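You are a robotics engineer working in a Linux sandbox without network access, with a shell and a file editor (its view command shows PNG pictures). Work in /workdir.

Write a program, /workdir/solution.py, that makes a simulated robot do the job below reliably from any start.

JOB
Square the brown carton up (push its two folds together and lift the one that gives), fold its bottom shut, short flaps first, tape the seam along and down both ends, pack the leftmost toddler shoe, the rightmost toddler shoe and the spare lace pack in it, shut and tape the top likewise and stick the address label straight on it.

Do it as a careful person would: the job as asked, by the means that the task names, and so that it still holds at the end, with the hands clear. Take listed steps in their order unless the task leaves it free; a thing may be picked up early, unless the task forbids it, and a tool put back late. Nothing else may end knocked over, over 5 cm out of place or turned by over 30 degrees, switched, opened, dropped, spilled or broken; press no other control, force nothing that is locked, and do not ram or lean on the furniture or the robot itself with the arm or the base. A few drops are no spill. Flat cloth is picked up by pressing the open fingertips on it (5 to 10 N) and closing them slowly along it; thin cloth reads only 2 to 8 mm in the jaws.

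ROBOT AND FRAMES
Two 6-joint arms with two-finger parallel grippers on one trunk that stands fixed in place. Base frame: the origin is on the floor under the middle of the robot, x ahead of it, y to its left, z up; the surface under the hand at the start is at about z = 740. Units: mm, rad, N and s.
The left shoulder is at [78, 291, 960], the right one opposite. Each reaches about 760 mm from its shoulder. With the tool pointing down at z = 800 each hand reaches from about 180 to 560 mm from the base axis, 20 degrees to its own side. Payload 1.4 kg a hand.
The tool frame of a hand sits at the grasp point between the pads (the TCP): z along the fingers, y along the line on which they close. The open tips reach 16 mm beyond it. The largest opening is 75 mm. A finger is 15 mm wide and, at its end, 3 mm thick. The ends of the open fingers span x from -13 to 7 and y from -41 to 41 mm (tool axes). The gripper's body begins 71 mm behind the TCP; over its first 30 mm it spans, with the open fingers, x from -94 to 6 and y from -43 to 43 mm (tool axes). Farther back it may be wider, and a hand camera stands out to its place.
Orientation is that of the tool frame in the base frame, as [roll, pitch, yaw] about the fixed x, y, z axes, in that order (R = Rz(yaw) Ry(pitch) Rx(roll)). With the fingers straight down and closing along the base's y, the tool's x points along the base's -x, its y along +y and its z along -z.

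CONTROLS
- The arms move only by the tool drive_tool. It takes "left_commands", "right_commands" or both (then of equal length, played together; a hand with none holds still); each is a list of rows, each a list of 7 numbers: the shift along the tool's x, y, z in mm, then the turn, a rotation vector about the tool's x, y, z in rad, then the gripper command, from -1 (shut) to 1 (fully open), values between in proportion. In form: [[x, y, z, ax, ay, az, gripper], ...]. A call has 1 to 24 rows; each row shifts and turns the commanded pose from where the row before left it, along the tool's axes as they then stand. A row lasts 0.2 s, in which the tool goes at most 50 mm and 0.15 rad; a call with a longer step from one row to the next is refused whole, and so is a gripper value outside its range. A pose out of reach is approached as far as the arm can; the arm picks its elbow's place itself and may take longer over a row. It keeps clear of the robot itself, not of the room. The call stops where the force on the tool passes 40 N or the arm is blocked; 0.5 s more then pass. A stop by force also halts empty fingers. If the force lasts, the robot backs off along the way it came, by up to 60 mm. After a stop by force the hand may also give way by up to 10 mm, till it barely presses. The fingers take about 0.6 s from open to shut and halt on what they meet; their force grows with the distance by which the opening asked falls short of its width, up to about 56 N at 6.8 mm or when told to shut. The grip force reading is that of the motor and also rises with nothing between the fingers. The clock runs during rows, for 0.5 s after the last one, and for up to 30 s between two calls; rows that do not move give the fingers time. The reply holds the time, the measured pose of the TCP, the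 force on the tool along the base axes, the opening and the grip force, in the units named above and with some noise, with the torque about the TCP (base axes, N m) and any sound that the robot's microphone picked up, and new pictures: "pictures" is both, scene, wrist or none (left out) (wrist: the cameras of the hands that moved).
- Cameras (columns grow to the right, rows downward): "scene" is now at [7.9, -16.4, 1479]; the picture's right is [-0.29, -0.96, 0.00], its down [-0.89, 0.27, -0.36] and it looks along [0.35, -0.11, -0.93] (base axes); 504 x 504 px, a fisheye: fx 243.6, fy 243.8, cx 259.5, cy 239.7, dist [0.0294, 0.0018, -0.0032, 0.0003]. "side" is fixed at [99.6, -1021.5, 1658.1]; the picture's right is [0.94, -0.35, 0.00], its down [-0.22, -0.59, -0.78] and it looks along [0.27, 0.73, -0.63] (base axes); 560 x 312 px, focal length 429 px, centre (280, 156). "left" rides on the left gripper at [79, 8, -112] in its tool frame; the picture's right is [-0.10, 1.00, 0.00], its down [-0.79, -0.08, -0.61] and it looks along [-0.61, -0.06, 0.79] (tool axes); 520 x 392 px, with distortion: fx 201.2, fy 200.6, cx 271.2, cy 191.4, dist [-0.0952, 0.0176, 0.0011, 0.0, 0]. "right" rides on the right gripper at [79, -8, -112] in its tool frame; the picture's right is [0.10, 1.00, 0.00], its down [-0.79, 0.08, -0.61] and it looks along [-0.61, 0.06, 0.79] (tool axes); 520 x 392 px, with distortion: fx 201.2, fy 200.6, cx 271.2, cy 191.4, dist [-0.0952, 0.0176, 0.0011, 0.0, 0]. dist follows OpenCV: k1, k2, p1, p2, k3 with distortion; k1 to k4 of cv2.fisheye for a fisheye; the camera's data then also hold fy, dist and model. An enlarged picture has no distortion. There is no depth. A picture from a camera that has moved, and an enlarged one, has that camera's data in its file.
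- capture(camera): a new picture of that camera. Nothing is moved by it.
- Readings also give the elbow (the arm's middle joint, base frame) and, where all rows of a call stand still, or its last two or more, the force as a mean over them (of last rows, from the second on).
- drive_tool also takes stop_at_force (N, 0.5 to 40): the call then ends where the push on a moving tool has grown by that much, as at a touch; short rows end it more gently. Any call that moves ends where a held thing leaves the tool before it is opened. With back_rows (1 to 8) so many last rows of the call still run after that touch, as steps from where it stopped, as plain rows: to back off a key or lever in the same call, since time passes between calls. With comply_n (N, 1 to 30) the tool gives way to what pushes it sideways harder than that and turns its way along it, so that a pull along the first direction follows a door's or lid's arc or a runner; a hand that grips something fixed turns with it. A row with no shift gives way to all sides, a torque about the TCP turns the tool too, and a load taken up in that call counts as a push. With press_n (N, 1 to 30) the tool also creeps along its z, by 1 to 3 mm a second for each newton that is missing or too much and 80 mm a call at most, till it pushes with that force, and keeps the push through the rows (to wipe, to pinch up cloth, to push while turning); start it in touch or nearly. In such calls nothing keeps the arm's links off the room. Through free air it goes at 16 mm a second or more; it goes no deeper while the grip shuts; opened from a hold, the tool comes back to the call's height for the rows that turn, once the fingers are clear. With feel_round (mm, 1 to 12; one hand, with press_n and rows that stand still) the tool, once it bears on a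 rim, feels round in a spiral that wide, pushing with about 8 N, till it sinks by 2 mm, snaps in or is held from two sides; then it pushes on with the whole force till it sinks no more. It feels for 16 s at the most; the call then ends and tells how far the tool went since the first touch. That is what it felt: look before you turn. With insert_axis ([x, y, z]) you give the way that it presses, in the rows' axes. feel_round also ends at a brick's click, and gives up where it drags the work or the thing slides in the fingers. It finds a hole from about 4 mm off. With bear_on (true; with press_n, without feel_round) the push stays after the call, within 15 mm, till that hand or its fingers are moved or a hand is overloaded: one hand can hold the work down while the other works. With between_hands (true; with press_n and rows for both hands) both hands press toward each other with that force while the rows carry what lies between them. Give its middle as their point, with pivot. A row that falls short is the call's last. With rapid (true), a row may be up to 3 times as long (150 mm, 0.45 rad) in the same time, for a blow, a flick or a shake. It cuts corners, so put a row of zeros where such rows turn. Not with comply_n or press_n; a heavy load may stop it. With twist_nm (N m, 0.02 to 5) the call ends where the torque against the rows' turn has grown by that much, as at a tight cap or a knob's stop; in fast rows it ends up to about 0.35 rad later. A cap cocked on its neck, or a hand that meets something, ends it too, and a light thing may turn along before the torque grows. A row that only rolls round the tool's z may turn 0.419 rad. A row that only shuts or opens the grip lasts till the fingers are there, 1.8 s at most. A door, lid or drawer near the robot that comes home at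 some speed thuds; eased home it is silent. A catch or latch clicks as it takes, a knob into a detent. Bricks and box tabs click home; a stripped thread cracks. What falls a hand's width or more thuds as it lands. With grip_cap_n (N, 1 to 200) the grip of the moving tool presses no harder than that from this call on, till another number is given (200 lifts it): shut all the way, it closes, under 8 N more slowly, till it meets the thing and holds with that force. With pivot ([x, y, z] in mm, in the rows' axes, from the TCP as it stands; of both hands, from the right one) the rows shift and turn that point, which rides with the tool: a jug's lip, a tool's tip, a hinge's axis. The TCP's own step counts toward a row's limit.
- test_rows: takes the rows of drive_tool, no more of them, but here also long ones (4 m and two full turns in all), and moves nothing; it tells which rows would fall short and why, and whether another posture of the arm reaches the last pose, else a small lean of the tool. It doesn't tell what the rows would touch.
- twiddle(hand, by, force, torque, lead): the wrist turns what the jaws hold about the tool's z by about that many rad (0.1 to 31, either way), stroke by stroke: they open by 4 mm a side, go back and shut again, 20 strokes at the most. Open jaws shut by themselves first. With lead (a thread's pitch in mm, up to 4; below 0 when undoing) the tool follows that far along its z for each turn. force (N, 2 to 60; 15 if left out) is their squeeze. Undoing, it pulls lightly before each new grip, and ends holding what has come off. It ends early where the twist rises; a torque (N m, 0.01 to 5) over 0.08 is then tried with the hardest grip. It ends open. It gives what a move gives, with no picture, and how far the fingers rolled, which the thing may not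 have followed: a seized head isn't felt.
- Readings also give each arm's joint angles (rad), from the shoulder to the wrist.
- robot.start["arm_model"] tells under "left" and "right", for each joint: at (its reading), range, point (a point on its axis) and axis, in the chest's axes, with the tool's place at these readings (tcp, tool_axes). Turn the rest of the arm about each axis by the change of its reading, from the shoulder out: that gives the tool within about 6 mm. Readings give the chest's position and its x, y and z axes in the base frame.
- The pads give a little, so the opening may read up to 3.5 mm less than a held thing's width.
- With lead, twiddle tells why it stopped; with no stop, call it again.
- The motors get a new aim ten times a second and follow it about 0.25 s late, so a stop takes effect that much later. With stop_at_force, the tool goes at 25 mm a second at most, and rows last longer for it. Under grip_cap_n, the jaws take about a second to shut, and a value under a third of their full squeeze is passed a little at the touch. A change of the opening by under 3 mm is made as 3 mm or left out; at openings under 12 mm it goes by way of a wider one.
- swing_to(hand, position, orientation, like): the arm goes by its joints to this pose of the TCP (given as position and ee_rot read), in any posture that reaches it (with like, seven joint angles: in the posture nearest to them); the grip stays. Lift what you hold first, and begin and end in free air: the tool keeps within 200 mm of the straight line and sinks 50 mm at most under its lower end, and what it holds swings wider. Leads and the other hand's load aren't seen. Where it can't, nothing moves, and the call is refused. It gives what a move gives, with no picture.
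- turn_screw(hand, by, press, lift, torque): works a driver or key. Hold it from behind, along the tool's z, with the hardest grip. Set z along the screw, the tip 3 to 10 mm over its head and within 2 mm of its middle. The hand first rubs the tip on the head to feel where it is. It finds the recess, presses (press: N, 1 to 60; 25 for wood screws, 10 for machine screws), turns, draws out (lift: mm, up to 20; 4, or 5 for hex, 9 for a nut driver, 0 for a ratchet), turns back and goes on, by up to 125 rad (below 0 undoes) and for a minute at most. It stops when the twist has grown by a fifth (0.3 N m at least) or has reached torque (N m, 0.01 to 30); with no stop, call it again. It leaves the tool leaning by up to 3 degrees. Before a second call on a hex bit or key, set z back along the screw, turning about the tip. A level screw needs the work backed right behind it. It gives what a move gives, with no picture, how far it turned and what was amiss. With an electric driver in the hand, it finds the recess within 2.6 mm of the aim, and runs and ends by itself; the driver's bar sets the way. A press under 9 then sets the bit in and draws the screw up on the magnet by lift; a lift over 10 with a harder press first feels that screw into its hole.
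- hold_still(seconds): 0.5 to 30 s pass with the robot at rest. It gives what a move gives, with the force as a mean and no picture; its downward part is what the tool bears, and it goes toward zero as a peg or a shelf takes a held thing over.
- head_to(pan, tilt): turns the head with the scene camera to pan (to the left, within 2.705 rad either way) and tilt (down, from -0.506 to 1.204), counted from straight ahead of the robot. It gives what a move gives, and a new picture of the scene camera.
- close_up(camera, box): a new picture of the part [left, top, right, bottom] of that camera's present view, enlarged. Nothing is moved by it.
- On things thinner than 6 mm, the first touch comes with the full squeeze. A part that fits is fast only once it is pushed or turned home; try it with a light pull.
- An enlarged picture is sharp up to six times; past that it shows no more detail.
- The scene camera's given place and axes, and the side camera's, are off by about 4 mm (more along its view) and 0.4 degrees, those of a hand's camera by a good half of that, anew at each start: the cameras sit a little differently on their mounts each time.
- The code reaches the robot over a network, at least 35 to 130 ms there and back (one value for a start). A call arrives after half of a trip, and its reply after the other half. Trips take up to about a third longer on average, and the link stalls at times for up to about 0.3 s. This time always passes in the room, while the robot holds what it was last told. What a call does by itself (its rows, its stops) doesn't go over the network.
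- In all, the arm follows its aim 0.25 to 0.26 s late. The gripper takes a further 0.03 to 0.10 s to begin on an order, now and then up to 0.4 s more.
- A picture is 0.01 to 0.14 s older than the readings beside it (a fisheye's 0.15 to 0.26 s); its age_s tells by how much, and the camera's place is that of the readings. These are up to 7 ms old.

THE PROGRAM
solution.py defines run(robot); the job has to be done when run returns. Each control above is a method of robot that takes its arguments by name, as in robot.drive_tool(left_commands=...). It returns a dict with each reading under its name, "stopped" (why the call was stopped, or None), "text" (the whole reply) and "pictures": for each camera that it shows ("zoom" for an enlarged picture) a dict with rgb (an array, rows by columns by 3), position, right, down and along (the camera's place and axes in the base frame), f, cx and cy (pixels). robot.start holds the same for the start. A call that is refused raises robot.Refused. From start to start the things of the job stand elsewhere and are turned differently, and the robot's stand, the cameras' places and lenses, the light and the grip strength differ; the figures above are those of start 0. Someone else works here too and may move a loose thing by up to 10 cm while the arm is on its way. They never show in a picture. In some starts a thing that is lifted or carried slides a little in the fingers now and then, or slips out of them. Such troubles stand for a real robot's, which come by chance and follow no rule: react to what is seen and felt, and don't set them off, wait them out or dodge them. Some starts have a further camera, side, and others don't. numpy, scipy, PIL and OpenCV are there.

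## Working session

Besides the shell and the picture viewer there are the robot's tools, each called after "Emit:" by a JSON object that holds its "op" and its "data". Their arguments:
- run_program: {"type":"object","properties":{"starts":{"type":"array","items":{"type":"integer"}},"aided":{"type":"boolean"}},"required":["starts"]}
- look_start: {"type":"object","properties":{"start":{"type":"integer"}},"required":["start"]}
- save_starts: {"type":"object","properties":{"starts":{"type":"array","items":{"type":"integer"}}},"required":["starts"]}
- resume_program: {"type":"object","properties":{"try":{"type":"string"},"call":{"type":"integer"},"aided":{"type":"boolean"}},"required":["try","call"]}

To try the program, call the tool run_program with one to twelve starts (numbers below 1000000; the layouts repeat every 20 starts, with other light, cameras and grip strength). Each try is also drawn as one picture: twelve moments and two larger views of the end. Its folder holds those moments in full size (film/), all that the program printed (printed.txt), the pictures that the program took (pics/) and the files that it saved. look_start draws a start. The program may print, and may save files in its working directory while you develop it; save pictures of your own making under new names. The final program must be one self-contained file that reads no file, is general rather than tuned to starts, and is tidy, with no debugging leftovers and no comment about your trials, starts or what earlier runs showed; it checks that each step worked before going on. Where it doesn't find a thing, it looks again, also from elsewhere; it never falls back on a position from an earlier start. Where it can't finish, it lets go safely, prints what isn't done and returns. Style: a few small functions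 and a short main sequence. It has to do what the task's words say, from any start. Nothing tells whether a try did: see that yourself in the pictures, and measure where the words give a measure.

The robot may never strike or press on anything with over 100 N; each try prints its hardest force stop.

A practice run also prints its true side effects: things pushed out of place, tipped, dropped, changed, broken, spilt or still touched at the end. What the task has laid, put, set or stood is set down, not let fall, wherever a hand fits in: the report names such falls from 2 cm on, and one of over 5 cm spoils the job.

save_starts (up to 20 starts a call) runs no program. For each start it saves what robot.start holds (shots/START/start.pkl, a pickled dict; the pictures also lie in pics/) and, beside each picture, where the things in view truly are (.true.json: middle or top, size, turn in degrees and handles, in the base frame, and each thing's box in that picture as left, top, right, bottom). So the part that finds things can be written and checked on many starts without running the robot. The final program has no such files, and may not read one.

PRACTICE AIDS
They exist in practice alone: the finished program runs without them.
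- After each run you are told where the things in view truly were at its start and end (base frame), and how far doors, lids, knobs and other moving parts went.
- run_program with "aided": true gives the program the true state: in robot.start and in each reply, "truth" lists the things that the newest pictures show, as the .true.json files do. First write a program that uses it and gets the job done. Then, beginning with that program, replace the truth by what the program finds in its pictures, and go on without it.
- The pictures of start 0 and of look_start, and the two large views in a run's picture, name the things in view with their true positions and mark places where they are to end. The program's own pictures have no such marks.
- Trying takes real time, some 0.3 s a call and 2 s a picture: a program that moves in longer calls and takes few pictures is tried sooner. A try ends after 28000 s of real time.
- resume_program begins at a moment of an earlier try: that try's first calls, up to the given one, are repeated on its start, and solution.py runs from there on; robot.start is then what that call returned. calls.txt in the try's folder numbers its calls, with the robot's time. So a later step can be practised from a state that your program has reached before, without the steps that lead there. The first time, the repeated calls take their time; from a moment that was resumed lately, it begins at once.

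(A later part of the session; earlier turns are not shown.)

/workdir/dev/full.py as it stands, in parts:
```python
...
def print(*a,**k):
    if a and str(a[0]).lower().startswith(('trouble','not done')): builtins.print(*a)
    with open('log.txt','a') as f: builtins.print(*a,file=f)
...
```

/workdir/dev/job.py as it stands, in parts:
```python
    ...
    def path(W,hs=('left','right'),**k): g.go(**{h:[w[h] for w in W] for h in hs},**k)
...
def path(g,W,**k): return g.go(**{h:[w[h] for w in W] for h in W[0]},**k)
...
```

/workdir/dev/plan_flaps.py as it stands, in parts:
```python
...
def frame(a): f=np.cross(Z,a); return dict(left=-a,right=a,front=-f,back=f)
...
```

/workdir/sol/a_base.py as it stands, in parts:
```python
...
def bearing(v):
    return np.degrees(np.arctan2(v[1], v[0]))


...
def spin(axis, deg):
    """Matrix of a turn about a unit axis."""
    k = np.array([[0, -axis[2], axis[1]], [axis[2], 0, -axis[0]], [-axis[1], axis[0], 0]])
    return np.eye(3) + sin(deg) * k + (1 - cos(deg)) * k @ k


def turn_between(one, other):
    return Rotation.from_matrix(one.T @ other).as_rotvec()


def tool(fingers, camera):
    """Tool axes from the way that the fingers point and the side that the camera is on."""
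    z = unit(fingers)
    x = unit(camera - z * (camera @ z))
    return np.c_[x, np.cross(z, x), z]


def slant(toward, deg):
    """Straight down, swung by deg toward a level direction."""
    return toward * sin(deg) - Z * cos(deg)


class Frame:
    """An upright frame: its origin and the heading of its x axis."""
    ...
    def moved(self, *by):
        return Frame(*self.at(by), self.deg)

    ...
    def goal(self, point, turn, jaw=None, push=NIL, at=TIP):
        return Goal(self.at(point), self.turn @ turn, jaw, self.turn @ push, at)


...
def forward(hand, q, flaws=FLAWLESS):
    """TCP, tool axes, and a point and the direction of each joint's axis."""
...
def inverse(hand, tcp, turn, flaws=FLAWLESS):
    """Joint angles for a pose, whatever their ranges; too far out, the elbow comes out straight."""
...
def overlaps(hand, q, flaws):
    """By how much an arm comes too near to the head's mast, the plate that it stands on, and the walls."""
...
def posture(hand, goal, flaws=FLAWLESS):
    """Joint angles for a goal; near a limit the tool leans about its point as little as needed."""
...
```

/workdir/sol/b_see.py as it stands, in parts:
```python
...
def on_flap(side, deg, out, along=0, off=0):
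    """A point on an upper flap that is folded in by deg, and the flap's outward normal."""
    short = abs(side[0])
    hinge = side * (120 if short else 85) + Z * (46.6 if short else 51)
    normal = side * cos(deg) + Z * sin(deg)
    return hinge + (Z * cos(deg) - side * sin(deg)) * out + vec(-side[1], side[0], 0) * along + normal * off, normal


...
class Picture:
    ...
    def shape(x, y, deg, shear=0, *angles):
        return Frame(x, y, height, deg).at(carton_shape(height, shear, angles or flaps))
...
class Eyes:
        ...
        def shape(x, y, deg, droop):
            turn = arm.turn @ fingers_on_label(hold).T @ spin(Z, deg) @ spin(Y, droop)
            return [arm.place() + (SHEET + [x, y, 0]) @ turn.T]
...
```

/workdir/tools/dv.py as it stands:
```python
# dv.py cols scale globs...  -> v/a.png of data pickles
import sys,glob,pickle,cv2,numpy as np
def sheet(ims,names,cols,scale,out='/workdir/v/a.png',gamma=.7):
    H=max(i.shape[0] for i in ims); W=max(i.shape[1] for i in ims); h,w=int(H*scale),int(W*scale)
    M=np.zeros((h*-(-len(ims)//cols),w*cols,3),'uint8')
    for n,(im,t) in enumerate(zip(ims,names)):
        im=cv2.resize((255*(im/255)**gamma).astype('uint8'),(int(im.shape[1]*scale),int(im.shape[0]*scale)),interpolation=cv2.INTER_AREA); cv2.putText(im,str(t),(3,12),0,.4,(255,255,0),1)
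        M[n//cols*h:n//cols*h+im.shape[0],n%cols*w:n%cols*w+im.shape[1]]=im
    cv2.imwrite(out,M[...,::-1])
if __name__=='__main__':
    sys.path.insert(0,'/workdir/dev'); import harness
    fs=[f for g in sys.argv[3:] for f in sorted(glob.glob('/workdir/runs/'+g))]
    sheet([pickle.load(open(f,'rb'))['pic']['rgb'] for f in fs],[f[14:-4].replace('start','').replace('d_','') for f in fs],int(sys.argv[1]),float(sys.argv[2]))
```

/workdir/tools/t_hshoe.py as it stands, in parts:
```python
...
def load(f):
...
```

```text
truly, at the start (base frame, mm): toddler shoe middle [590.0, 62.0, 771.0], turned -132.0 degrees; brown carton inside top [347.0, -106.0, 828.0], turned -135.0 degrees; toddler shoe middle [527.0, -2.0, 771.0], turned -138.0 degrees; spare lace pack middle [679.0, 78.0, 754.0], turned 140.0 degrees; address label middle [669.0, -86.0, 815.0], turned -135.0 degrees; brown carton back wall middle [260.0, -259.0, 752.0], turned to 178.0 degrees (shut 90.0, open 0.0); brown carton back top flap middle [327.0, -324.0, 752.0], turned to 0.0 degrees (shut 90.0, open 0.0); brown carton front top flap middle [446.0, -203.0, 742.0], turned to 0.0 degrees (shut 90.0, open 0.0); brown carton left wall middle [404.0, -112.0, 749.0], turned to 2.0 degrees (shut 90.0, open 0.0); brown carton back bottom flap middle [193.0, -193.0, 752.0], turned to 0.0 degrees (shut 90.0, open 0.0); brown carton right top flap middle [299.0, -347.0, 745.0], turned to -0.0 degrees (shut 90.0, open 0.0); brown carton left top flap middle [468.0, -176.0, 749.0], turned to 0.0 degrees (shut 90.0, open 0.0); brown carton front bottom flap middle [312.0, -72.0, 742.0], turned to 0.0 degrees (shut 90.0, open 0.0); brown carton left bottom flap middle [340.0, -49.0, 749.0], turned to 0.0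 degrees (shut 90.0, open 0.0); red tape gun middle [187.0, -582.0, 769.0], turned 45.0 degrees; label feeder middle [687.0, -104.0, 777.0], turned -135.0 degrees
truly, at the end (base frame, mm): brown carton middle [364.0, -244.0, 792.0], turned 133.0 degrees; toddler shoe middle [489.0, -196.0, 779.0], turned -139.0 degrees; brown carton inside top [428.0, -185.0, 748.0], turned 133.0 degrees; toddler shoe middle [432.0, -242.0, 779.0], turned -136.0 degrees; spare lace pack middle [484.0, -244.0, 797.0], turned 132.0 degrees; address label middle [402.0, -220.0, 845.0], turned -136.0 degrees; red tape gun middle [195.0, -583.0, 769.0], turned 43.0 degrees; shoe wipe middle [-7.0, -695.0, 747.0], its own corners [[-11.0, -685.0, 749.0], [-13.0, -697.0, 744.0], [-3.0, -707.0, 746.0], [0.0, -699.0, 741.0]], 49% lying open; brown carton front top flap middle [396.0, -215.0, 843.0], turned to 90.2 degrees (shut 90.0, open 0.0)
truly, parts that move: brown carton back wall turns from 90 (shut) to 0 (open) degrees: 178 at the start, 45 to 178 on the way, 89.3 at the end; brown carton back top flap turns from 90 (shut) to 0 (open) degrees: 0 at the start, -1.5 to 90.3 on the way, 90.2 at the end; brown carton front top flap turns from 90 (shut) to 0 (open) degrees: 0 at the start, -1.6 to 90.3 on the way, 90.2 at the end; brown carton left wall turns from 90 (shut) to 0 (open) degrees: 2 at the start, 2 to 135 on the way, 90.7 at the end; brown carton back bottom flap turns from 90 (shut) to 0 (open) degrees: 0 at the start, -31 to 90.4 on the way, 90 at the end; brown carton right top flap turns from 90 (shut) to 0 (open) degrees: -0 at the start, -0.1 to 164.8 on the way, 93.3 at the end; brown carton left top flap turns from 90 (shut) to 0 (open) degrees: 0 at the start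, -2.6 to 97.4 on the way, 89.9 at the end; brown carton front bottom flap turns from 90 (shut) to 0 (open) degrees: 0 at the start, 0 to 90.3 on the way, 90 at the end

start 263: the program ran to its end; ended at 1174 s after 652 calls; force stops 0; side effects: none; picture: runs/114_start263/film.png
truly, at the start (base frame, mm): brown carton middle [405.0, -44.0, 742.0], turned -102.0 degrees; toddler shoe middle [570.0, 231.0, 771.0], turned -128.0 degrees; brown carton inside top [362.0, -34.0, 828.0], turned -102.0 degrees; toddler shoe middle [501.0, 129.0, 771.0], turned -113.0 degrees; spare lace pack middle [434.0, 261.0, 754.0], turned -31.0 degrees; address label middle [673.0, 30.0, 815.0], turned -102.0 degrees; brown carton back bottom flap middle [278.0, -190.0, 752.0], turned to 0.0 degrees (shut 90.0, open 0.0); brown carton front bottom flap middle [313.0, -24.0, 742.0], turned to 0.0 degrees (shut 90.0, open 0.0); brown carton back wall middle [369.0, -210.0, 752.0], turned to 178.0 degrees (shut 90.0, open 0.0); brown carton left bottom flap middle [325.0, 9.0, 749.0], turned to 0.0 degrees (shut 90.0, open 0.0); brown carton left wall middle [413.0, -9.0, 749.0], turned to 2.0 degrees (shut 90.0, open 0.0); brown carton back top flap middle [461.0, -230.0, 752.0], turned to 0.0 degrees (shut 90.0, open 0.0); brown carton front top flap middle [497.0, -63.0, 742.0], turned to 0.0 degrees (shut 90.0, open 0.0); brown carton left top flap middle [500.0, -28.0, 749.0], turned to 0.0 degrees (shut 90.0, open 0.0); red tape gun middle [242.0, -484.0, 769.0], turned 49.0 degrees
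truly, at the end (base frame, mm): brown carton middle [343.0, -266.0, 792.0], turned 128.0 degrees; toddler shoe middle [471.0, -224.0, 779.0], turned -140.0 degrees; brown carton inside top [411.0, -212.0, 748.0], turned 128.0 degrees; toddler shoe middle [414.0, -267.0, 779.0], turned -140.0 degrees; spare lace pack middle [465.0, -266.0, 789.0], turned -49.0 degrees; address label middle [376.0, -238.0, 845.0], turned -141.0 degrees; red tape gun middle [247.0, -486.0, 769.0], turned 48.0 degrees; shoe wipe middle [165.0, -674.0, 747.0], its own corners [[159.0, -665.0, 749.0], [160.0, -677.0, 744.0], [172.0, -684.0, 746.0], [173.0, -676.0, 741.0]], 49% lying open; brown carton front top flap middle [377.0, -239.0, 843.0], turned to 90.1 degrees (shut 90.0, open 0.0); brown carton left top flap middle [459.0, -273.0, 839.0], turned to 89.9 degrees (shut 90.0, open 0.0); yellow tub middle [262.0, -806.0, 767.0], turned -32.0 degrees
truly, parts that move: brown carton back bottom flap turns from 90 (shut) to 0 (open) degrees: 0 at the start, -28.7 to 90.3 on the way, 90 at the end; brown carton front bottom flap turns from 90 (shut) to 0 (open) degrees: 0 at the start, -2 to 90.4 on the way, 90 at the end; brown carton back wall turns from 90 (shut) to 0 (open) degrees: 178 at the start, 45 to 178 on the way, 90.8 at the end; brown carton left bottom flap turns from 90 (shut) to 0 (open) degrees: 0 at the start, 0 to 163.2 on the way, 89.7 at the end; brown carton left wall turns from 90 (shut) to 0 (open) degrees: 2 at the start, 2 to 135 on the way, 89.2 at the end; brown carton back top flap turns from 90 (shut) to 0 (open) degrees: 0 at the start, -0.7 to 90.3 on the way, 90.2 at the end; brown carton front top flap turns from 90 (shut) to 0 (open) degrees: 0 at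 the start, -0.1 to 90.3 on the way, 90.1 at the end; brown carton left top flap turns from 90 (shut) to 0 (open) degrees: 0 at the start, -1.6 to 92.9 on the way, 89.9 at the end
Trouble: the lace pack isn't where it was

start 274: the program ran to its end; ended at 1168 s after 654 calls; force stops 0; side effects: none; picture: runs/114_start274/film.png
truly, at the start (base frame, mm): brown carton middle [395.0, -25.0, 742.0], turned -96.0 degrees; toddler shoe middle [419.0, 314.0, 771.0], turned -83.0 degrees; brown carton inside top [351.0, -20.0, 828.0], turned -96.0 degrees; toddler shoe middle [484.0, 159.0, 771.0], turned -104.0 degrees; spare lace pack middle [309.0, 202.0, 754.0], turned -87.0 degrees; address label middle [638.0, 111.0, 815.0], turned -89.0 degrees; brown carton front bottom flap middle [302.0, -15.0, 742.0], turned to 0.0 degrees (shut 90.0, open 0.0); brown carton back bottom flap middle [284.0, -184.0, 752.0], turned to 0.0 degrees (shut 90.0, open 0.0); brown carton left bottom flap middle [309.0, 19.0, 749.0], turned to 0.0 degrees (shut 90.0, open 0.0); brown carton back wall middle [377.0, -194.0, 752.0], turned to 178.0 degrees (shut 90.0, open 0.0); brown carton left wall middle [399.0, 10.0, 749.0], turned to 2.0 degrees (shut 90.0, open 0.0); brown carton front top flap middle [488.0, -35.0, 742.0], turned to 0.0 degrees (shut 90.0, open 0.0); brown carton back top flap middle [470.0, -204.0, 752.0], turned to 0.0 degrees (shut 90.0, open 0.0); brown carton left top flap middle [488.0, 0.0, 749.0], turned to 0.0 degrees (shut 90.0, open 0.0); label feeder middle [664.0, 112.0, 777.0], turned -89.0 degrees
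truly, at the end (base frame, mm): brown carton middle [396.0, -181.0, 792.0], turned 139.0 degrees; toddler shoe middle [505.0, -114.0, 778.0], turned -130.0 degrees; brown carton inside top [453.0, -116.0, 748.0], turned 139.0 degrees; toddler shoe middle [466.0, -171.0, 779.0], turned -131.0 degrees; spare lace pack middle [515.0, -160.0, 789.0], turned -39.0 degrees; address label middle [425.0, -145.0, 845.0], turned -130.0 degrees; brown carton right wall middle [360.0, -35.0, 792.0], turned to 89.1 degrees (shut 90.0, open 0.0); shoe wipe middle [392.0, -705.0, 747.0], its own corners [[383.0, -700.0, 749.0], [388.0, -710.0, 744.0], [402.0, -712.0, 746.0], [400.0, -704.0, 741.0]], 49% lying open; red tape gun middle [488.0, -477.0, 769.0], turned 83.0 degrees; brown carton right top flap middle [393.0, -63.0, 837.0], turned to 92.9 degrees (shut 90.0, open 0.0)
truly, parts that move: brown carton front bottom flap turns from 90 (shut) to 0 (open) degrees: 0 at the start, -1.5 to 90.4 on the way, 90 at the end; brown carton back bottom flap turns from 90 (shut) to 0 (open) degrees: 0 at the start, -28.8 to 90.3 on the way, 90 at the end; brown carton left bottom flap turns from 90 (shut) to 0 (open) degrees: 0 at the start, 0 to 163.4 on the way, 89.7 at the end; brown carton back wall turns from 90 (shut) to 0 (open) degrees: 178 at the start, 45 to 178 on the way, 90.9 at the end; brown carton left wall turns from 90 (shut) to 0 (open) degrees: 2 at the start, 2 to 135 on the way, 89.1 at the end; brown carton front top flap turns from 90 (shut) to 0 (open) degrees: 0 at the start, -0.8 to 90.3 on the way, 90.1 at the end; brown carton back top flap turns from 90 (shut) to 0 (open) degrees: 0 at the start, -1.1 to 90.3 on the way, 90.2 at the end; brown carton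 left top flap turns from 90 (shut) to 0 (open) degrees: 0 at the start, -1.2 to 96.8 on the way, 89.9 at the end
Trouble: the lace pack isn't where it was

start 265: the program ran to its end; ended at 274 s after 158 calls; force stops 0; side effects: none; picture: runs/114_start265/film.png
truly, at the start (base frame, mm): toddler shoe middle [539.0, -40.0, 771.0], turned -136.0 degrees; brown carton inside top [283.0, -187.0, 828.0], turned -139.0 degrees; toddler shoe middle [471.0, -98.0, 771.0], turned -142.0 degrees; spare lace pack middle [561.0, 63.0, 754.0], turned -48.0 degrees; address label middle [605.0, -194.0, 815.0], turned -139.0 degrees; brown carton left wall middle [339.0, -198.0, 749.0], turned to 2.0 degrees (shut 90.0, open 0.0); brown carton front top flap middle [374.0, -292.0, 742.0], turned to 0.0 degrees (shut 90.0, open 0.0); brown carton left top flap middle [398.0, -266.0, 749.0], turned to 0.0 degrees (shut 90.0, open 0.0); brown carton back wall middle [183.0, -331.0, 752.0], turned to 178.0 degrees (shut 90.0, open 0.0); brown carton front bottom flap middle [251.0, -150.0, 742.0], turned to 0.0 degrees (shut 90.0, open 0.0); brown carton left bottom flap middle [281.0, -130.0, 749.0], turned to 0.0 degrees (shut 90.0, open 0.0); brown carton back top flap middle [245.0, -403.0, 752.0], turned to 0.0 degrees (shut 90.0, open 0.0); brown carton back bottom flap middle [122.0, -260.0, 752.0], turned to 0.0 degrees (shut 90.0, open 0.0); label feeder middle [622.0, -214.0, 777.0], turned -139.0 degrees; carton leaflet middle [527.0, -602.0, 873.0], turned -139.0 degrees
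truly, at the end (base frame, mm): brown carton middle [324.0, -68.0, 773.0], turned -87.0 degrees; toddler shoe middle [539.0, -40.0, 771.0], turned -136.0 degrees; brown carton inside top [259.0, -71.0, 846.0], turned -87.0 degrees; toddler shoe middle [472.0, -97.0, 771.0], turned -149.0 degrees; spare lace pack middle [561.0, 63.0, 754.0], turned -48.0 degrees; address label middle [605.0, -194.0, 815.0], turned -139.0 degrees; red tape gun middle [83.0, -647.0, 769.0], turned 41.0 degrees; brown carton left wall middle [301.0, 13.0, 849.0], turned to 62.5 degrees (shut 90.0, open 0.0); brown carton right bottom flap middle [226.0, -234.0, 824.0], turned to -0.0 degrees (shut 90.0, open 0.0); brown carton left bottom flap middle [214.0, 8.0, 826.0], turned to 1.2 degrees (shut 90.0, open 0.0); brown carton left top flap middle [388.0, 17.0, 871.0], turned to 0.8 degrees (shut 90.0, open 0.0); brown carton right wall middle [312.0, -230.0, 847.0], turned to 62.5 degrees (shut 90.0, open 0.0); brown carton back bottom flap middle [198.0, -153.0, 899.0], turned to 0.0 degrees (shut 90.0, open 0.0); brown carton back wall middle [289.0, -149.0, 923.0], turned to 117.5 degrees (shut 90.0, open 0.0); brown carton right top flap middle [399.0, -226.0, 870.0], turned to -0.1 degrees (shut 90.0, open 0.0); carton leaflet middle [527.0, -602.0, 873.0], turned -139.0 degrees
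truly, parts that move: brown carton left wall turns from 90 (shut) to 0 (open) degrees: 2 at the start, 2 to 115.9 on the way, 62.5 at the end; brown carton front top flap turns from 90 (shut) to 0 (open) degrees: 0 at the start, 0 to 2.9 on the way, 2.3 at the end; brown carton left top flap turns from 90 (shut) to 0 (open) degrees: 0 at the start, 0 to 1.7 on the way, 0.8 at the end; brown carton back wall turns from 90 (shut) to 0 (open) degrees: 178 at the start, 64.1 to 178 on the way, 117.5 at the end; brown carton front bottom flap turns from 90 (shut) to 0 (open) degrees: 0 at the start, 0 to 2.9 on the way, 2 at the end; brown carton left bottom flap turns from 90 (shut) to 0 (open) degrees: 0 at the start, 0 to 1.5 on the way, 1.2 at the end; brown carton back top flap turns from 90 (shut) to 0 (open) degrees: 0 at the start, 0 to 0.6 on the way, 0.6 at the end; brown carton back bottom flap turns from 90 (shut) to 0 (open) degrees: 0 at the start, 0 to 0 on the way, 0 at the end
Trouble: the carton doesn't stay square
Trouble: the carton doesn't stay square
Trouble: the carton doesn't stay square
Trouble: the carton doesn't stay square
Trouble: the carton doesn't stay square
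Trouble: the carton doesn't stay square
TROUBLE gave up

start 272: the program ran to its end; ended at 1335 s after 720 calls; force stops 0; side effects: none; picture: runs/114_start272/film.png
truly, at the start (base frame, mm): toddler shoe middle [754.0, 61.0, 771.0], turned -154.0 degrees; brown carton inside top [477.0, -117.0, 828.0], turned -149.0 degrees; toddler shoe middle [647.0, -16.0, 771.0], turned -147.0 degrees; spare lace pack middle [623.0, 146.0, 754.0], turned -81.0 degrees; address label middle [765.0, -127.0, 815.0], turned -135.0 degrees; brown carton back bottom flap middle [306.0, -163.0, 752.0], turned to 0.0 degrees (shut 90.0, open 0.0); brown carton right bottom flap middle [278.0, -184.0, 745.0], turned to -0.0 degrees (shut 90.0, open 0.0); brown carton back wall middle [354.0, -243.0, 752.0], turned to 178.0 degrees (shut 90.0, open 0.0); brown carton front bottom flap middle [451.0, -75.0, 742.0], turned to 0.0 degrees (shut 90.0, open 0.0); brown carton back top flap middle [403.0, -324.0, 752.0], turned to 0.0 degrees (shut 90.0, open 0.0); brown carton left bottom flap middle [483.0, -60.0, 749.0], turned to 0.0 degrees (shut 90.0, open 0.0); brown carton left wall middle [530.0, -137.0, 749.0], turned to 2.0 degrees (shut 90.0, open 0.0); red tape gun middle [231.0, -458.0, 769.0], turned 11.0 degrees; brown carton front top flap middle [548.0, -236.0, 742.0], turned to 0.0 degrees (shut 90.0, open 0.0); brown carton left top flap middle [576.0, -214.0, 749.0], turned to 0.0 degrees (shut 90.0, open 0.0)
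truly, at the end (base frame, mm): brown carton middle [365.0, -237.0, 792.0], turned 132.0 degrees; toddler shoe middle [485.0, -188.0, 779.0], turned -141.0 degrees; brown carton inside top [429.0, -179.0, 748.0], turned 132.0 degrees; toddler shoe middle [437.0, -236.0, 779.0], turned -136.0 degrees; spare lace pack middle [486.0, -231.0, 792.0], turned -46.0 degrees; address label middle [393.0, -214.0, 846.0], turned -146.0 degrees; red tape gun middle [249.0, -465.0, 769.0], turned 12.0 degrees; shoe wipe middle [-50.0, -538.0, 747.0], its own corners [[-51.0, -528.0, 749.0], [-56.0, -539.0, 744.0], [-48.0, -550.0, 746.0], [-44.0, -543.0, 741.0]], 49% lying open; yellow tub middle [-21.0, -700.0, 767.0], turned -58.0 degrees; brown carton front top flap middle [397.0, -208.0, 844.0], turned to 89.4 degrees (shut 90.0, open 0.0)
truly, parts that move: brown carton back bottom flap turns from 90 (shut) to 0 (open) degrees: 0 at the start, -25 to 90.3 on the way, 90 at the end; brown carton right bottom flap turns from 90 (shut) to 0 (open) degrees: -0 at the start, -3 to 158.6 on the way, 89.7 at the end; brown carton back wall turns from 90 (shut) to 0 (open) degrees: 178 at the start, 45 to 178 on the way, 90.7 at the end; brown carton front bottom flap turns from 90 (shut) to 0 (open) degrees: 0 at the start, -3.5 to 90.4 on the way, 90 at the end; brown carton back top flap turns from 90 (shut) to 0 (open) degrees: 0 at the start, -1.9 to 90.3 on the way, 90.2 at the end; brown carton left bottom flap turns from 90 (shut) to 0 (open) degrees: 0 at the start, 0 to 158.8 on the way, 89.7 at the end; brown carton left wall turns from 90 (shut) to 0 (open) degrees: 2 at the start, 2 to 135 on the way, 89.3 at the end; brown carton front top flap turns from 90 (shut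) to 0 (open) degrees: 0 at the start, -0.4 to 89.5 on the way, 89.4 at the end
Trouble: an arm fell short
Trouble: the lace pack isn't where it was

start 277: the program ran to its end; ended at 1183 s after 645 calls; force stops 0; side effects: none; picture: runs/114_start277/film.png
truly, at the start (base frame, mm): toddler shoe middle [548.0, 229.0, 771.0], turned -100.0 degrees; brown carton inside top [427.0, -40.0, 828.0], turned -103.0 degrees; toddler shoe middle [527.0, 142.0, 771.0], turned -106.0 degrees; spare lace pack middle [382.0, 179.0, 754.0], turned -106.0 degrees; address label middle [692.0, 143.0, 815.0], turned -103.0 degrees; brown carton back bottom flap middle [340.0, -194.0, 752.0], turned to 0.0 degrees (shut 90.0, open 0.0); brown carton front bottom flap middle [379.0, -28.0, 742.0], turned to 0.0 degrees (shut 90.0, open 0.0); brown carton left bottom flap middle [391.0, 5.0, 749.0], turned to 0.0 degrees (shut 90.0, open 0.0); brown carton back wall middle [431.0, -216.0, 752.0], turned to 178.0 degrees (shut 90.0, open 0.0); brown carton left wall middle [479.0, -16.0, 749.0], turned to 2.0 degrees (shut 90.0, open 0.0); brown carton back top flap middle [522.0, -237.0, 752.0], turned to 0.0 degrees (shut 90.0, open 0.0); brown carton front top flap middle [562.0, -72.0, 742.0], turned to 0.0 degrees (shut 90.0, open 0.0); brown carton left top flap middle [566.0, -37.0, 749.0], turned to 0.0 degrees (shut 90.0, open 0.0); label feeder middle [717.0, 137.0, 777.0], turned -103.0 degrees
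truly, at the end (base frame, mm): brown carton middle [371.0, -239.0, 792.0], turned 133.0 degrees; toddler shoe middle [492.0, -187.0, 779.0], turned -137.0 degrees; brown carton inside top [434.0, -180.0, 748.0], turned 133.0 degrees; toddler shoe middle [443.0, -237.0, 779.0], turned -136.0 degrees; spare lace pack middle [490.0, -235.0, 798.0], turned -46.0 degrees; address label middle [404.0, -211.0, 845.0], turned -135.0 degrees; brown carton front top flap middle [402.0, -210.0, 843.0], turned to 90.0 degrees (shut 90.0, open 0.0)
truly, parts that move: brown carton back bottom flap turns from 90 (shut) to 0 (open) degrees: 0 at the start, -27.3 to 90.3 on the way, 90 at the end; brown carton front bottom flap turns from 90 (shut) to 0 (open) degrees: 0 at the start, 0 to 90.4 on the way, 90 at the end; brown carton left bottom flap turns from 90 (shut) to 0 (open) degrees: 0 at the start, 0 to 159.6 on the way, 89.7 at the end; brown carton back wall turns from 90 (shut) to 0 (open) degrees: 178 at the start, 45 to 178 on the way, 90.7 at the end; brown carton left wall turns from 90 (shut) to 0 (open) degrees: 2 at the start, 2 to 135 on the way, 89.3 at the end; brown carton back top flap turns from 90 (shut) to 0 (open) degrees: 0 at the start, -1.6 to 90.3 on the way, 90.2 at the end; brown carton front top flap turns from 90 (shut) to 0 (open) degrees: 0 at the start, -0.7 to 90.2 on the way, 90 at the end; brown carton left top flap turns from 90 (shut) to 0 (open) degrees: 0 at the start, -4.1 to 92.9 on the way, 89.9 at the end
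```

```bash
cd /workdir && cat > tools/l <<'E'
#!/bin/sh
# l run from to
sed -n "/$2/,/$3/p" /workdir/runs/$1/log.txt | sed "s/array(//g; s/[]()',[]/ /g; s/  */ /g; s/out of reach approached as far as the arm can: row [0-9]* //; s/\. / /g; s/ bb90//; s/ fb90//; s/ lb90//; s/ rb90//" | cut -c1-${W:-130}
E
chmod +x tools/l; tools/l 114_start264 '== 2' 'Trouble'|head -20; tools/l 114_start265 '== 2' Trouble | head; tools/l 114_start284 '== 2' '== 4'; tools/l 114_start262 '== 2' '== 4'; echo; tools/l 114_start262 '== 9' 'zzz' | head -50
```

```text
== 2calibrate: call 50 t65
 span 16.5 -22.523032539665678
 ! 83 the left forearm leant on something up to 7 N
 ! 84 the left forearm leant on something up to 5 N
 box 321 -102 818 -85 th62 ERR 2 -11 -12
== 3square_up: call 90 t164
 box 321 -102 818 -85 th62 ERR 2 -13 -13
Trouble: the left hand missed the flap
== 2calibrate: call 50 t65
# settle 2 -3 9 2 -1 1 
 span 16.5 -22.01788610284501
 ! 91 the left forearm leant on something up to 6 N
 ! 92 the left forearm leant on something up to 5 N
 box 306 -108 848 -87 th63 ERR 2 13 -1
Trouble: the carton doesn t stay square
== 2calibrate: call 50 t66
 span 16.5 -22.716478938922762
 box 325 -187 829 -94 th87 
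== 3square_up: call 94 t179
 box 431 -172 876 -47 th75 
== 4stand_up: call 106 t207
== 20stick_label: call 646 t1137
 label 6 -41 53 1 0 845.0 846.0 
== 21press_label: call 663 t1177
 > 430 -186 792 -47 th90 ft90
== 2calibrate: call 47 t63
Trouble: the flat carton doesn t come free
 span 16.5 -24.022419316902415
 ! 125 the left forearm leant on something up to 7 N
 ! 126 the left forearm leant on something up to 5 N
 box 301 -207 829 -94 th89 
== 3square_up: call 132 t263
 box 366 -244 876 -59 th74 bb-8
== 4stand_up: call 146 t292

== 9tape: call 346 t633
 > c 382 -260 877 phi -0 b -0
 > c 365 -252 922 phi 72 b -7
 > c 391 -278 868 phi 89 b -3
 box 386 -279 864 24 th88 lb91 ERR 0 2 -88
 tape 0.0
== 10turn_on_end: call 362 t664
 box 386 -279 864 24 th88 lb91 ERR 2 3 -87
Trouble: the right hand missed the flap
 > 382 -256 868 -80 th88 lb91
 ! 377 heard: thud
 box 380 -357 792 -63 th88 ERR 2 -9 -2
 ! 380 right hand row 3: the arm would meet the robot s body; short by 17.0 mm and 0.017 rad 
 ! 381 right hand row 1: the arm would meet the robot s body; short by 17.0 mm and 0.017 rad 
Trouble: an arm fell short
 > 380 -357 792 -63 th88
 box 380 -357 792 -63 th88 ERR 4 -9 -2
 ! 394 right hand row 3: the arm would meet the robot s body; short by 6.0 mm and 0.0 rad 
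 ! 395 right hand row 1: the arm would meet the robot s body; short by 15.0 mm and 0.017 rad 
 ! 396 right hand row 1: the arm would meet the robot s body; short by 14.0 mm and 0.017 rad 
Trouble: an arm fell short
 > 380 -357 792 -63 th88
 box 380 -357 792 -63 th88 ERR -0 -11 -2
 ! 409 right hand row 3: the arm would meet the robot s body; short by 19.0 mm and 0.035 rad 
 ! 410 right hand row 1: the arm would meet the robot s body; short by 18.0 mm and 0.035 rad 
Trouble: an arm fell short
 > 380 -357 792 -63 th88
 ! 423 right hand row 3: the arm would meet the robot s body; short by 17.0 mm and 0.035 rad 
 ! 424 right hand row 1: the arm would meet the robot s body; short by 19.0 mm and 0.035 rad 
Trouble: an arm fell short
 > 380 -357 792 -63 th88
 box 380 -357 792 -63 th88 ERR 1 -11 -2
 ! 437 right hand row 3: the arm would meet the robot s body; short by 19.0 mm and 0.035 rad 
 ! 438 right hand row 1: the arm would meet the robot s body; short by 19.0 mm and 0.035 rad 
Trouble: an arm fell short
 > 380 -357 792 -63 th88
TROUBLE gave up
 > 380 -357 792 -63 th88
```

```bash
cd /workdir && grep "leant" runs/1[01]*/log.txt | cut -c6-90 | sed 's/log.txt: *! //; s/leant on something//; s/_start/ /' | tr '\n' ';' ; echo; sed -n 76,91p runs/114_start264/calls.txt | awk '{printf "%s:%s%s ", $1,$2,substr($4,1,1)}'; ls runs/114_start26[45]/film | tr '\n' ' '; sed -n 84,99p runs/114_start265/calls.txt | awk '{printf "%s:%s%s ", $1,$2,substr($4,1,1)}'
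```

```text
101 149/330 the left forearm , up to 28 N stopped;101 149/334 the left forearm , up to 11 N stopped;101 149/337 the left forearm , up to 13 N;101 149/338 the left forearm , up to 11 N;101 149/354 the left forearm , up to 9 N;103 173/121 the left forearm , up to 20 N stopped;103 173/123 the left forearm , up to 7 N;103 173/124 the left forearm , up to 7 N;103 173/125 the left forearm , up to 37 N hardest;103 173/126 the left forearm , up to 36 N hardest;103 173/133 the left forearm , up to 51 N hardest;103 173/135 the left forearm , up to 11 N hardest;103 173/136 the left forearm , up to 11 N hardest;103 173/137 the left forearm , up to 43 N hardest;103 173/138 the left forearm , up to 11 N hardest;103 173/139 the left forearm , up to 7 N hardest ;103 173/140 the left forearm , up to 46 N hardest;103 173/141 the left forearm , up to 6 N hardest ;103 173/142 the left forearm , up to 5 N hardest ;103 173/143 the left forearm , up to 31 N hardest;103 173/145 the left forearm , up to 47 N hardest;103 173/147 the left forearm , up to 24 N hardest;103 173/148 the left forearm , up to 7 N hardest ;103 173/149 the left forearm , up to 25 N hardest;103 173/152 the left forearm , up to 30 N hardest;103 173/153 the left forearm , up to 13 N hardest;103 173/154 the left forearm , up to 14 N hardest;103 173/155 the left forearm , up to 31 N hardest;103 173/158 the left forearm , up to 46 N hardest;103 173/162 the left forearm , up to 45 N hardest;104 185/97 the left forearm , up to 6 N;104 185/652 the left forearm , up to 6 N heard: s;105 204/83 the left forearm , up to 7 N;105 204/84 the left forearm , up to 4 N;105 204/478 the left forearm , up to 6 N;105 204/480 the left forearm , up to 8 N;105 204/495 the left forearm , up to 5 N;105 204/512 the left forearm , up to 12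 N;105 204/513 the left forearm , up to 24 N;105 204/515 the left forearm , up to 24 N;110 222/355 the left upper arm , up to 7 N;110 222/356 the left upper arm , up to 8 N;110 222/357 the left upper arm , up to 6 N;110 222/358 the left upper arm , up to 7 N;114 262/125 the left forearm , up to 7 N;114 262/126 the left forearm , up to 5 N;114 264/83 the left forearm , up to 7 N;114 264/84 the left forearm , up to 5 N;114 265/91 the left forearm , up to 6 N;114 265/92 the left forearm , up to 5 N;
76:120.6d 77:121.6d 78:125.7d 79:129.9d 80:133.1d 81:137.0d 82:140.4d 83:143.4d 84:148.1d 85:153.1d 86:154.9d 87:160.3d 88:161.0d 89:164.7d 90:164.7c 91:165.0c runs/114_start264/film: 00_0s.png 01_8s.png 02_32s.png 03_55s.png 04_72s.png 05_98s.png 06_121s.png 07_160s.png 08_190s.png 09_227s.png 10_290s.png 11_337s.png  runs/114_start265/film: 00_0s.png 01_7s.png 02_26s.png 03_55s.png 04_72s.png 05_92s.png 06_114s.png 07_135s.png 08_164s.png 09_209s.png 10_245s.png 11_274s.png 84:140.2d 85:141.3d 86:145.7d 87:150.3d 88:153.5d 89:157.7d 90:160.9d 91:163.9d 92:168.7d 93:173.6d 94:176.0d 95:181.4d 96:182.6d 97:186.1d 98:186.2c 99:186.6c 
```

```bash
cd /workdir && python - <<'E'
import sys; sys.path[:0]=['tools','dev']
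import harness,glob,pickle,cv2
from dv import sheet
ims=[];N=[]
for f in ['114_start264/film/07_160s.png','114_start265/film/08_164s.png']:
    im=cv2.imread('runs/'+f)[...,::-1]; h,w=im.shape[:2]; print(im.shape); ims.append(cv2.resize(im[int(h*.1):int(h*.7),int(w/2-h*.3):int(w/2+h*.3)],(504,504),interpolation=cv2.INTER_CUBIC)); N.append(f[9:])
for f in glob.glob('runs/114_start264/d_090*')+glob.glob('runs/114_start265/d_098*'):
    ims.append(pickle.load(open(f,'rb'))['pic']['rgb']); N.append(f[14:])
sheet(ims,N,4,.85)
E
```

```text
(400, 640, 3)
(400, 640, 3)
```

View /workdir/v/a.png

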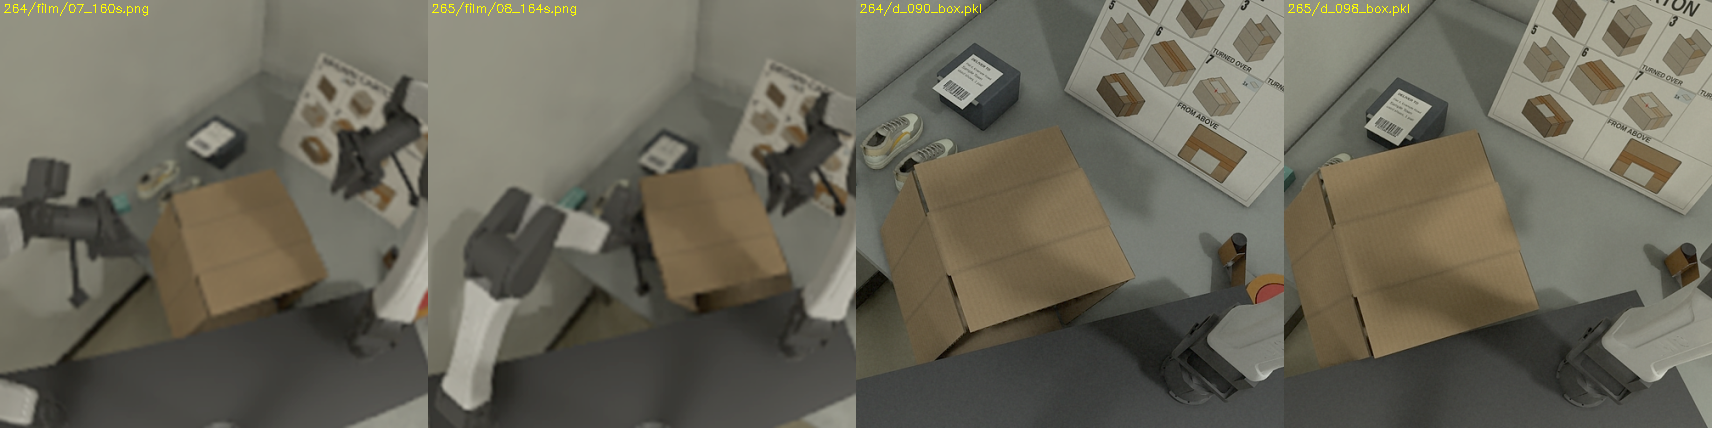

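```bash
cd /workdir && ls runs/114_start262/d_3[5-7]* | cut -d/ -f3 | tr '\n' ' '; python tools/dv.py 4 .8 '114_start262/d_363*' '114_start262/d_3[67][0-9]_spy*' '114_start262/d_37[89]_box*'; sed -n 360,379p runs/114_start262/calls.txt | awk '{printf "%s:%s%s ", $1,$2,substr($4,1,1)}'; python - <<'E'
import sys; sys.path[:0]=['tools','dev']
from harness import *
for f in sorted(glob.glob('runs/114_start262/d_36[3-9]*')+glob.glob('runs/114_start262/d_37[0-5]*')):
    d=pickle.load(open(f,'rb')); print(f[-14:],d['c'].round(),(d['a']*100).round(),(d['ax']*100).round(),bearing(d['ax']).round(),d['arms']['right'][0].round(),d['arms']['right'][2],d['ride']['right'][1])
E
```

```text
d_352_spy.pkl d_355_spy.pkl d_357_spy.pkl d_361_box.pkl d_363_box.pkl d_369_spy.pkl d_378_box.pkl 360:664.3d 361:664.5c 362:664.9c 363:665.0c 364:671.0d 365:672.6d 366:678.0d 367:679.3d 368:680.9d 369:680.9c 370:682.9d 371:684.1d 372:685.9d 373:688.0d 374:689.9d 375:691.4d 376:693.0d 377:698.3d 378:698.3c 379:704.2d /d_363_box.pkl [ 386. -279.  864.] [   3.    1. -100.] [ 45. -89.   0.] -63.0 [ 159. -512. 1042.] 74.9 [-1.2 -0.1  1.2  3.8 -0.3 -3.7 13.4 -2.1 -9.9  1.2 -1.8]
/d_369_spy.pkl [ 382. -256.  868.] [ -2.  13. -99.] [ 44. -89. -12.] -64.0 [ 339. -183.  988.] 0.0 [-1.2 -0.1  1.2  3.8 -0.3 -3.7 13.4 -2.1 -9.9  1.2 -1.8]
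```

View /workdir/v/a.png

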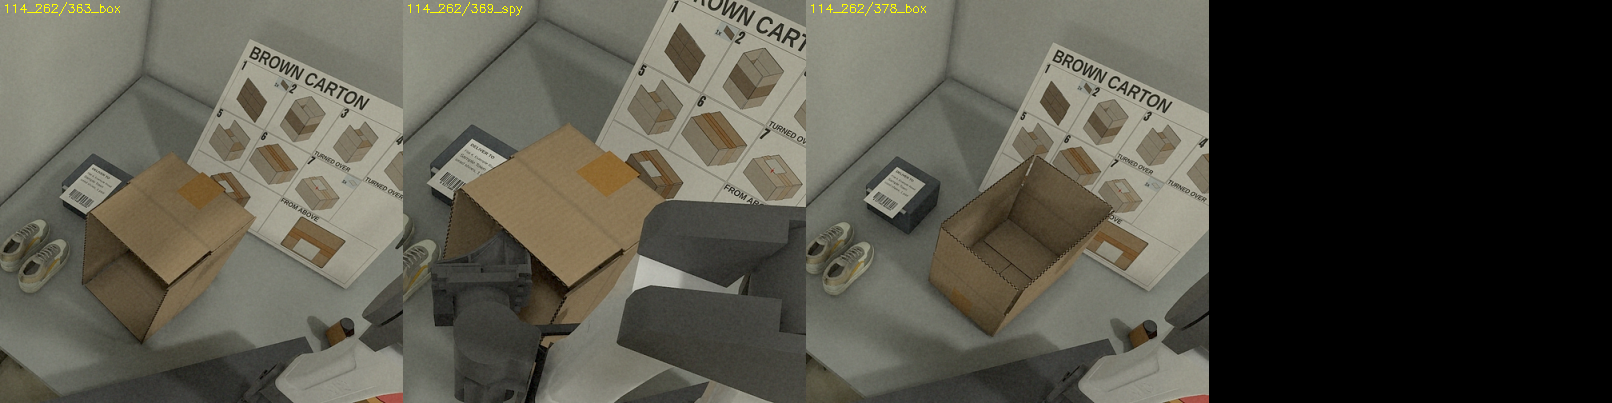

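```bash
cd /workdir && cat > /tmp/a.py <<'E'
import sys; sys.path.insert(0,'/workdir/dev')
from harness import *
fl=vec(-1.2,-0.1,1.2,3.8,-0.3,-3.7,13.4,-2.1,-9.9,1.2,-1.8)
def hold(frame, tipped, up, back, sl, along=0):
    tip, turn = spin(Y, tipped - 90), tool(slant(Y, sl), -Y)
    height = TABLE + TOP * sin(tipped) + 124 * cos(tipped) + up
    return Frame(*frame.origin[:2], height, frame.deg).goal(tip @ (on_flap(X, 0, 64, along, off=1.75)[0] - turn[:, 2] * back), tip @ turn, 0, NIL, NIL)
def ln(g,fl):
    try: q=posture('right',g,fl)
    except Trouble: return 'X'
    return '%d'%np.degrees(np.linalg.norm(turn_between(g.turn,forward('right',q,fl)[1])))
box=Frame(388,-276,ON_END,-60)
for up,back in((90,85),(0,65),(0,45),(0,0)):
    g=hold(box,0,up,back,48); q=posture('right',g,fl); np.set_printoptions(precision=2); print(up,back,ln(g,fl),q,inverse('right',g.point,g.turn,fl),overlaps('right',inverse('right',g.point,g.turn,fl),fl))
for st in [(375,-255,-60),(390,-235,-55),(430,-180,-48),(455,-105,-41),(425,-85,-44)]:
    box=Frame(*st[:2],ON_END,st[2]).moved(22,-5,0); print(st)
    for sl in(36,48,60,70,80):
        print('  ',sl,*[ln(hold(box,0,u,b,sl),fl) for u,b in((90,85),(0,65),(0,50),(0,0))],'|',*[ln(hold(box.moved(-t,-t/3,0),t,14,0,sl),fl) for t in(30,60,90)])
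E
python /tmp/a.py
```

```text
90 85 4 [ 1.48 -0.06  2.12  1.47  3.04  0.51] [1.47 0.19 2.09 2.06 3.05 1.32] [0. 0.]
0 65 4 [1.39 0.01 2.4  0.76 3.04 0.16] [1.39 0.12 2.37 0.93 3.12 0.41] [0. 0.]
0 45 1 [ 1.3  -0.07  2.82 -0.93  3.04 -1.19] [ 1.3  -0.03  2.82 -0.99  3.06 -1.22] [0. 0.]
0 0 0 [ 1.1   0.1   2.82 -1.34  2.87 -1.44] [ 1.1   0.1   2.82 -1.34  2.87 -1.44] [0. 0.]
(375, -255, -60)
   36 15 6 4 2 | 0 0 0
   48 6 3 3 0 | 0 0 0
   60 3 0 1 0 | 0 0 0
   70 0 6 7 5 | 0 0 0
   80 0 11 12 10 | 0 0 0
(390, -235, -55)
   36 9 2 3 0 | 0 0 0
   48 4 2 0 0 | 0 0 0
   60 0 2 2 0 | 0 0 0
   70 0 8 8 5 | 0 0 0
   80 0 12 13 9 | 0 0 0
(430, -180, -48)
   36 4 2 0 0 | 0 0 0
   48 0 0 0 0 | 0 0 0
   60 0 0 0 0 | 0 0 0
   70 0 6 5 0 | 0 0 0
   80 0 12 10 0 | 0 0 0
(455, -105, -41)
   36 0 0 0 0 | 0 0 0
   48 0 0 0 0 | 0 0 0
   60 0 0 0 0 | 0 0 0
   70 0 0 0 0 | 0 0 0
   80 0 3 0 0 | 0 0 0
(425, -85, -44)
   36 4 3 1 0 | 0 0 0
   48 0 0 0 0 | 0 0 0
   60 0 0 0 0 | 0 0 0
   70 0 0 0 0 | 0 0 0
   80 0 0 0 0 | 0 0 0
```

```bash
cd /workdir && cat > /tmp/a.py <<'E'
import sys; sys.path.insert(0,'/workdir/dev')
from harness import *
rng=np.random.default_rng(0); FL=[vec(-1.2,-0.1,1.2,3.8,-0.3,-3.7,13.4,-2.1,-9.9,1.2,-1.8)]+[rng.normal(size=11)*vec(1, 1, 0.7, 3, 3, 3, 10, 10, 10, 2., 2.) for _ in range(5)]
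def hold(frame, tipped, up, back, sl, flare, along):
    tip, turn = spin(Y, tipped - 90), spin(Y,flare)@tool(slant(Y, sl), -Y)
    height = TABLE + TOP * sin(tipped) + 124 * cos(tipped) + up
    return Frame(*frame.origin[:2], height, frame.deg).goal(tip @ (on_flap(X, 0, 64, along, off=1.75)[0] - slant(Y,sl) * back), tip @ turn, 0, NIL, NIL)
def ev(box,fl,*a):
    G=[hold(box,0,0,b,*a) for b in(65,0)]; Q=[posture('right',g,fl) for g in G]
    return np.linalg.norm(forward('right',(Q[0]+Q[1])/2,fl)[0]-(G[0].point+G[1].point)/2),max(np.degrees(np.linalg.norm(turn_between(g.turn,forward('right',q,fl)[1]))) for g,q in zip(G,Q))
for a in[(48,0,0),(48,12,0),(48,20,0),(56,0,0),(56,12,0),(56,20,0),(62,12,0)]:
    print(a,*['%d/%d'%tuple(np.max([ev(Frame(*st[:2],ON_END,st[2]+d).moved(22,-5,0),fl,*a) for fl in FL for d in(-5,0,5)],0)) for st in STATIONS])
E
python /tmp/a.py
```

```text
(48, 0, 0) 2/2 2/1 3/2 2/1 76/8 77/9 2/1 2/0
(48, 12, 0) 3/0 2/0 7/0 2/0 21/0 34/2 5/0 3/0
(48, 20, 0) 3/0 2/0 6/0 2/0 11/0 16/0 5/0 3/0
(56, 0, 0) 3/5 2/2 6/9 2/1 8/9 12/8 3/2 2/1
(56, 12, 0) 3/0 3/0 3/3 2/0 7/3 18/2 2/0 2/0
(56, 20, 0) 3/0 3/0 3/0 2/0 7/0 13/0 3/0 2/0
(62, 12, 0) 3/5 3/0 5/8 3/0 6/8 7/7 3/1 2/0
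```

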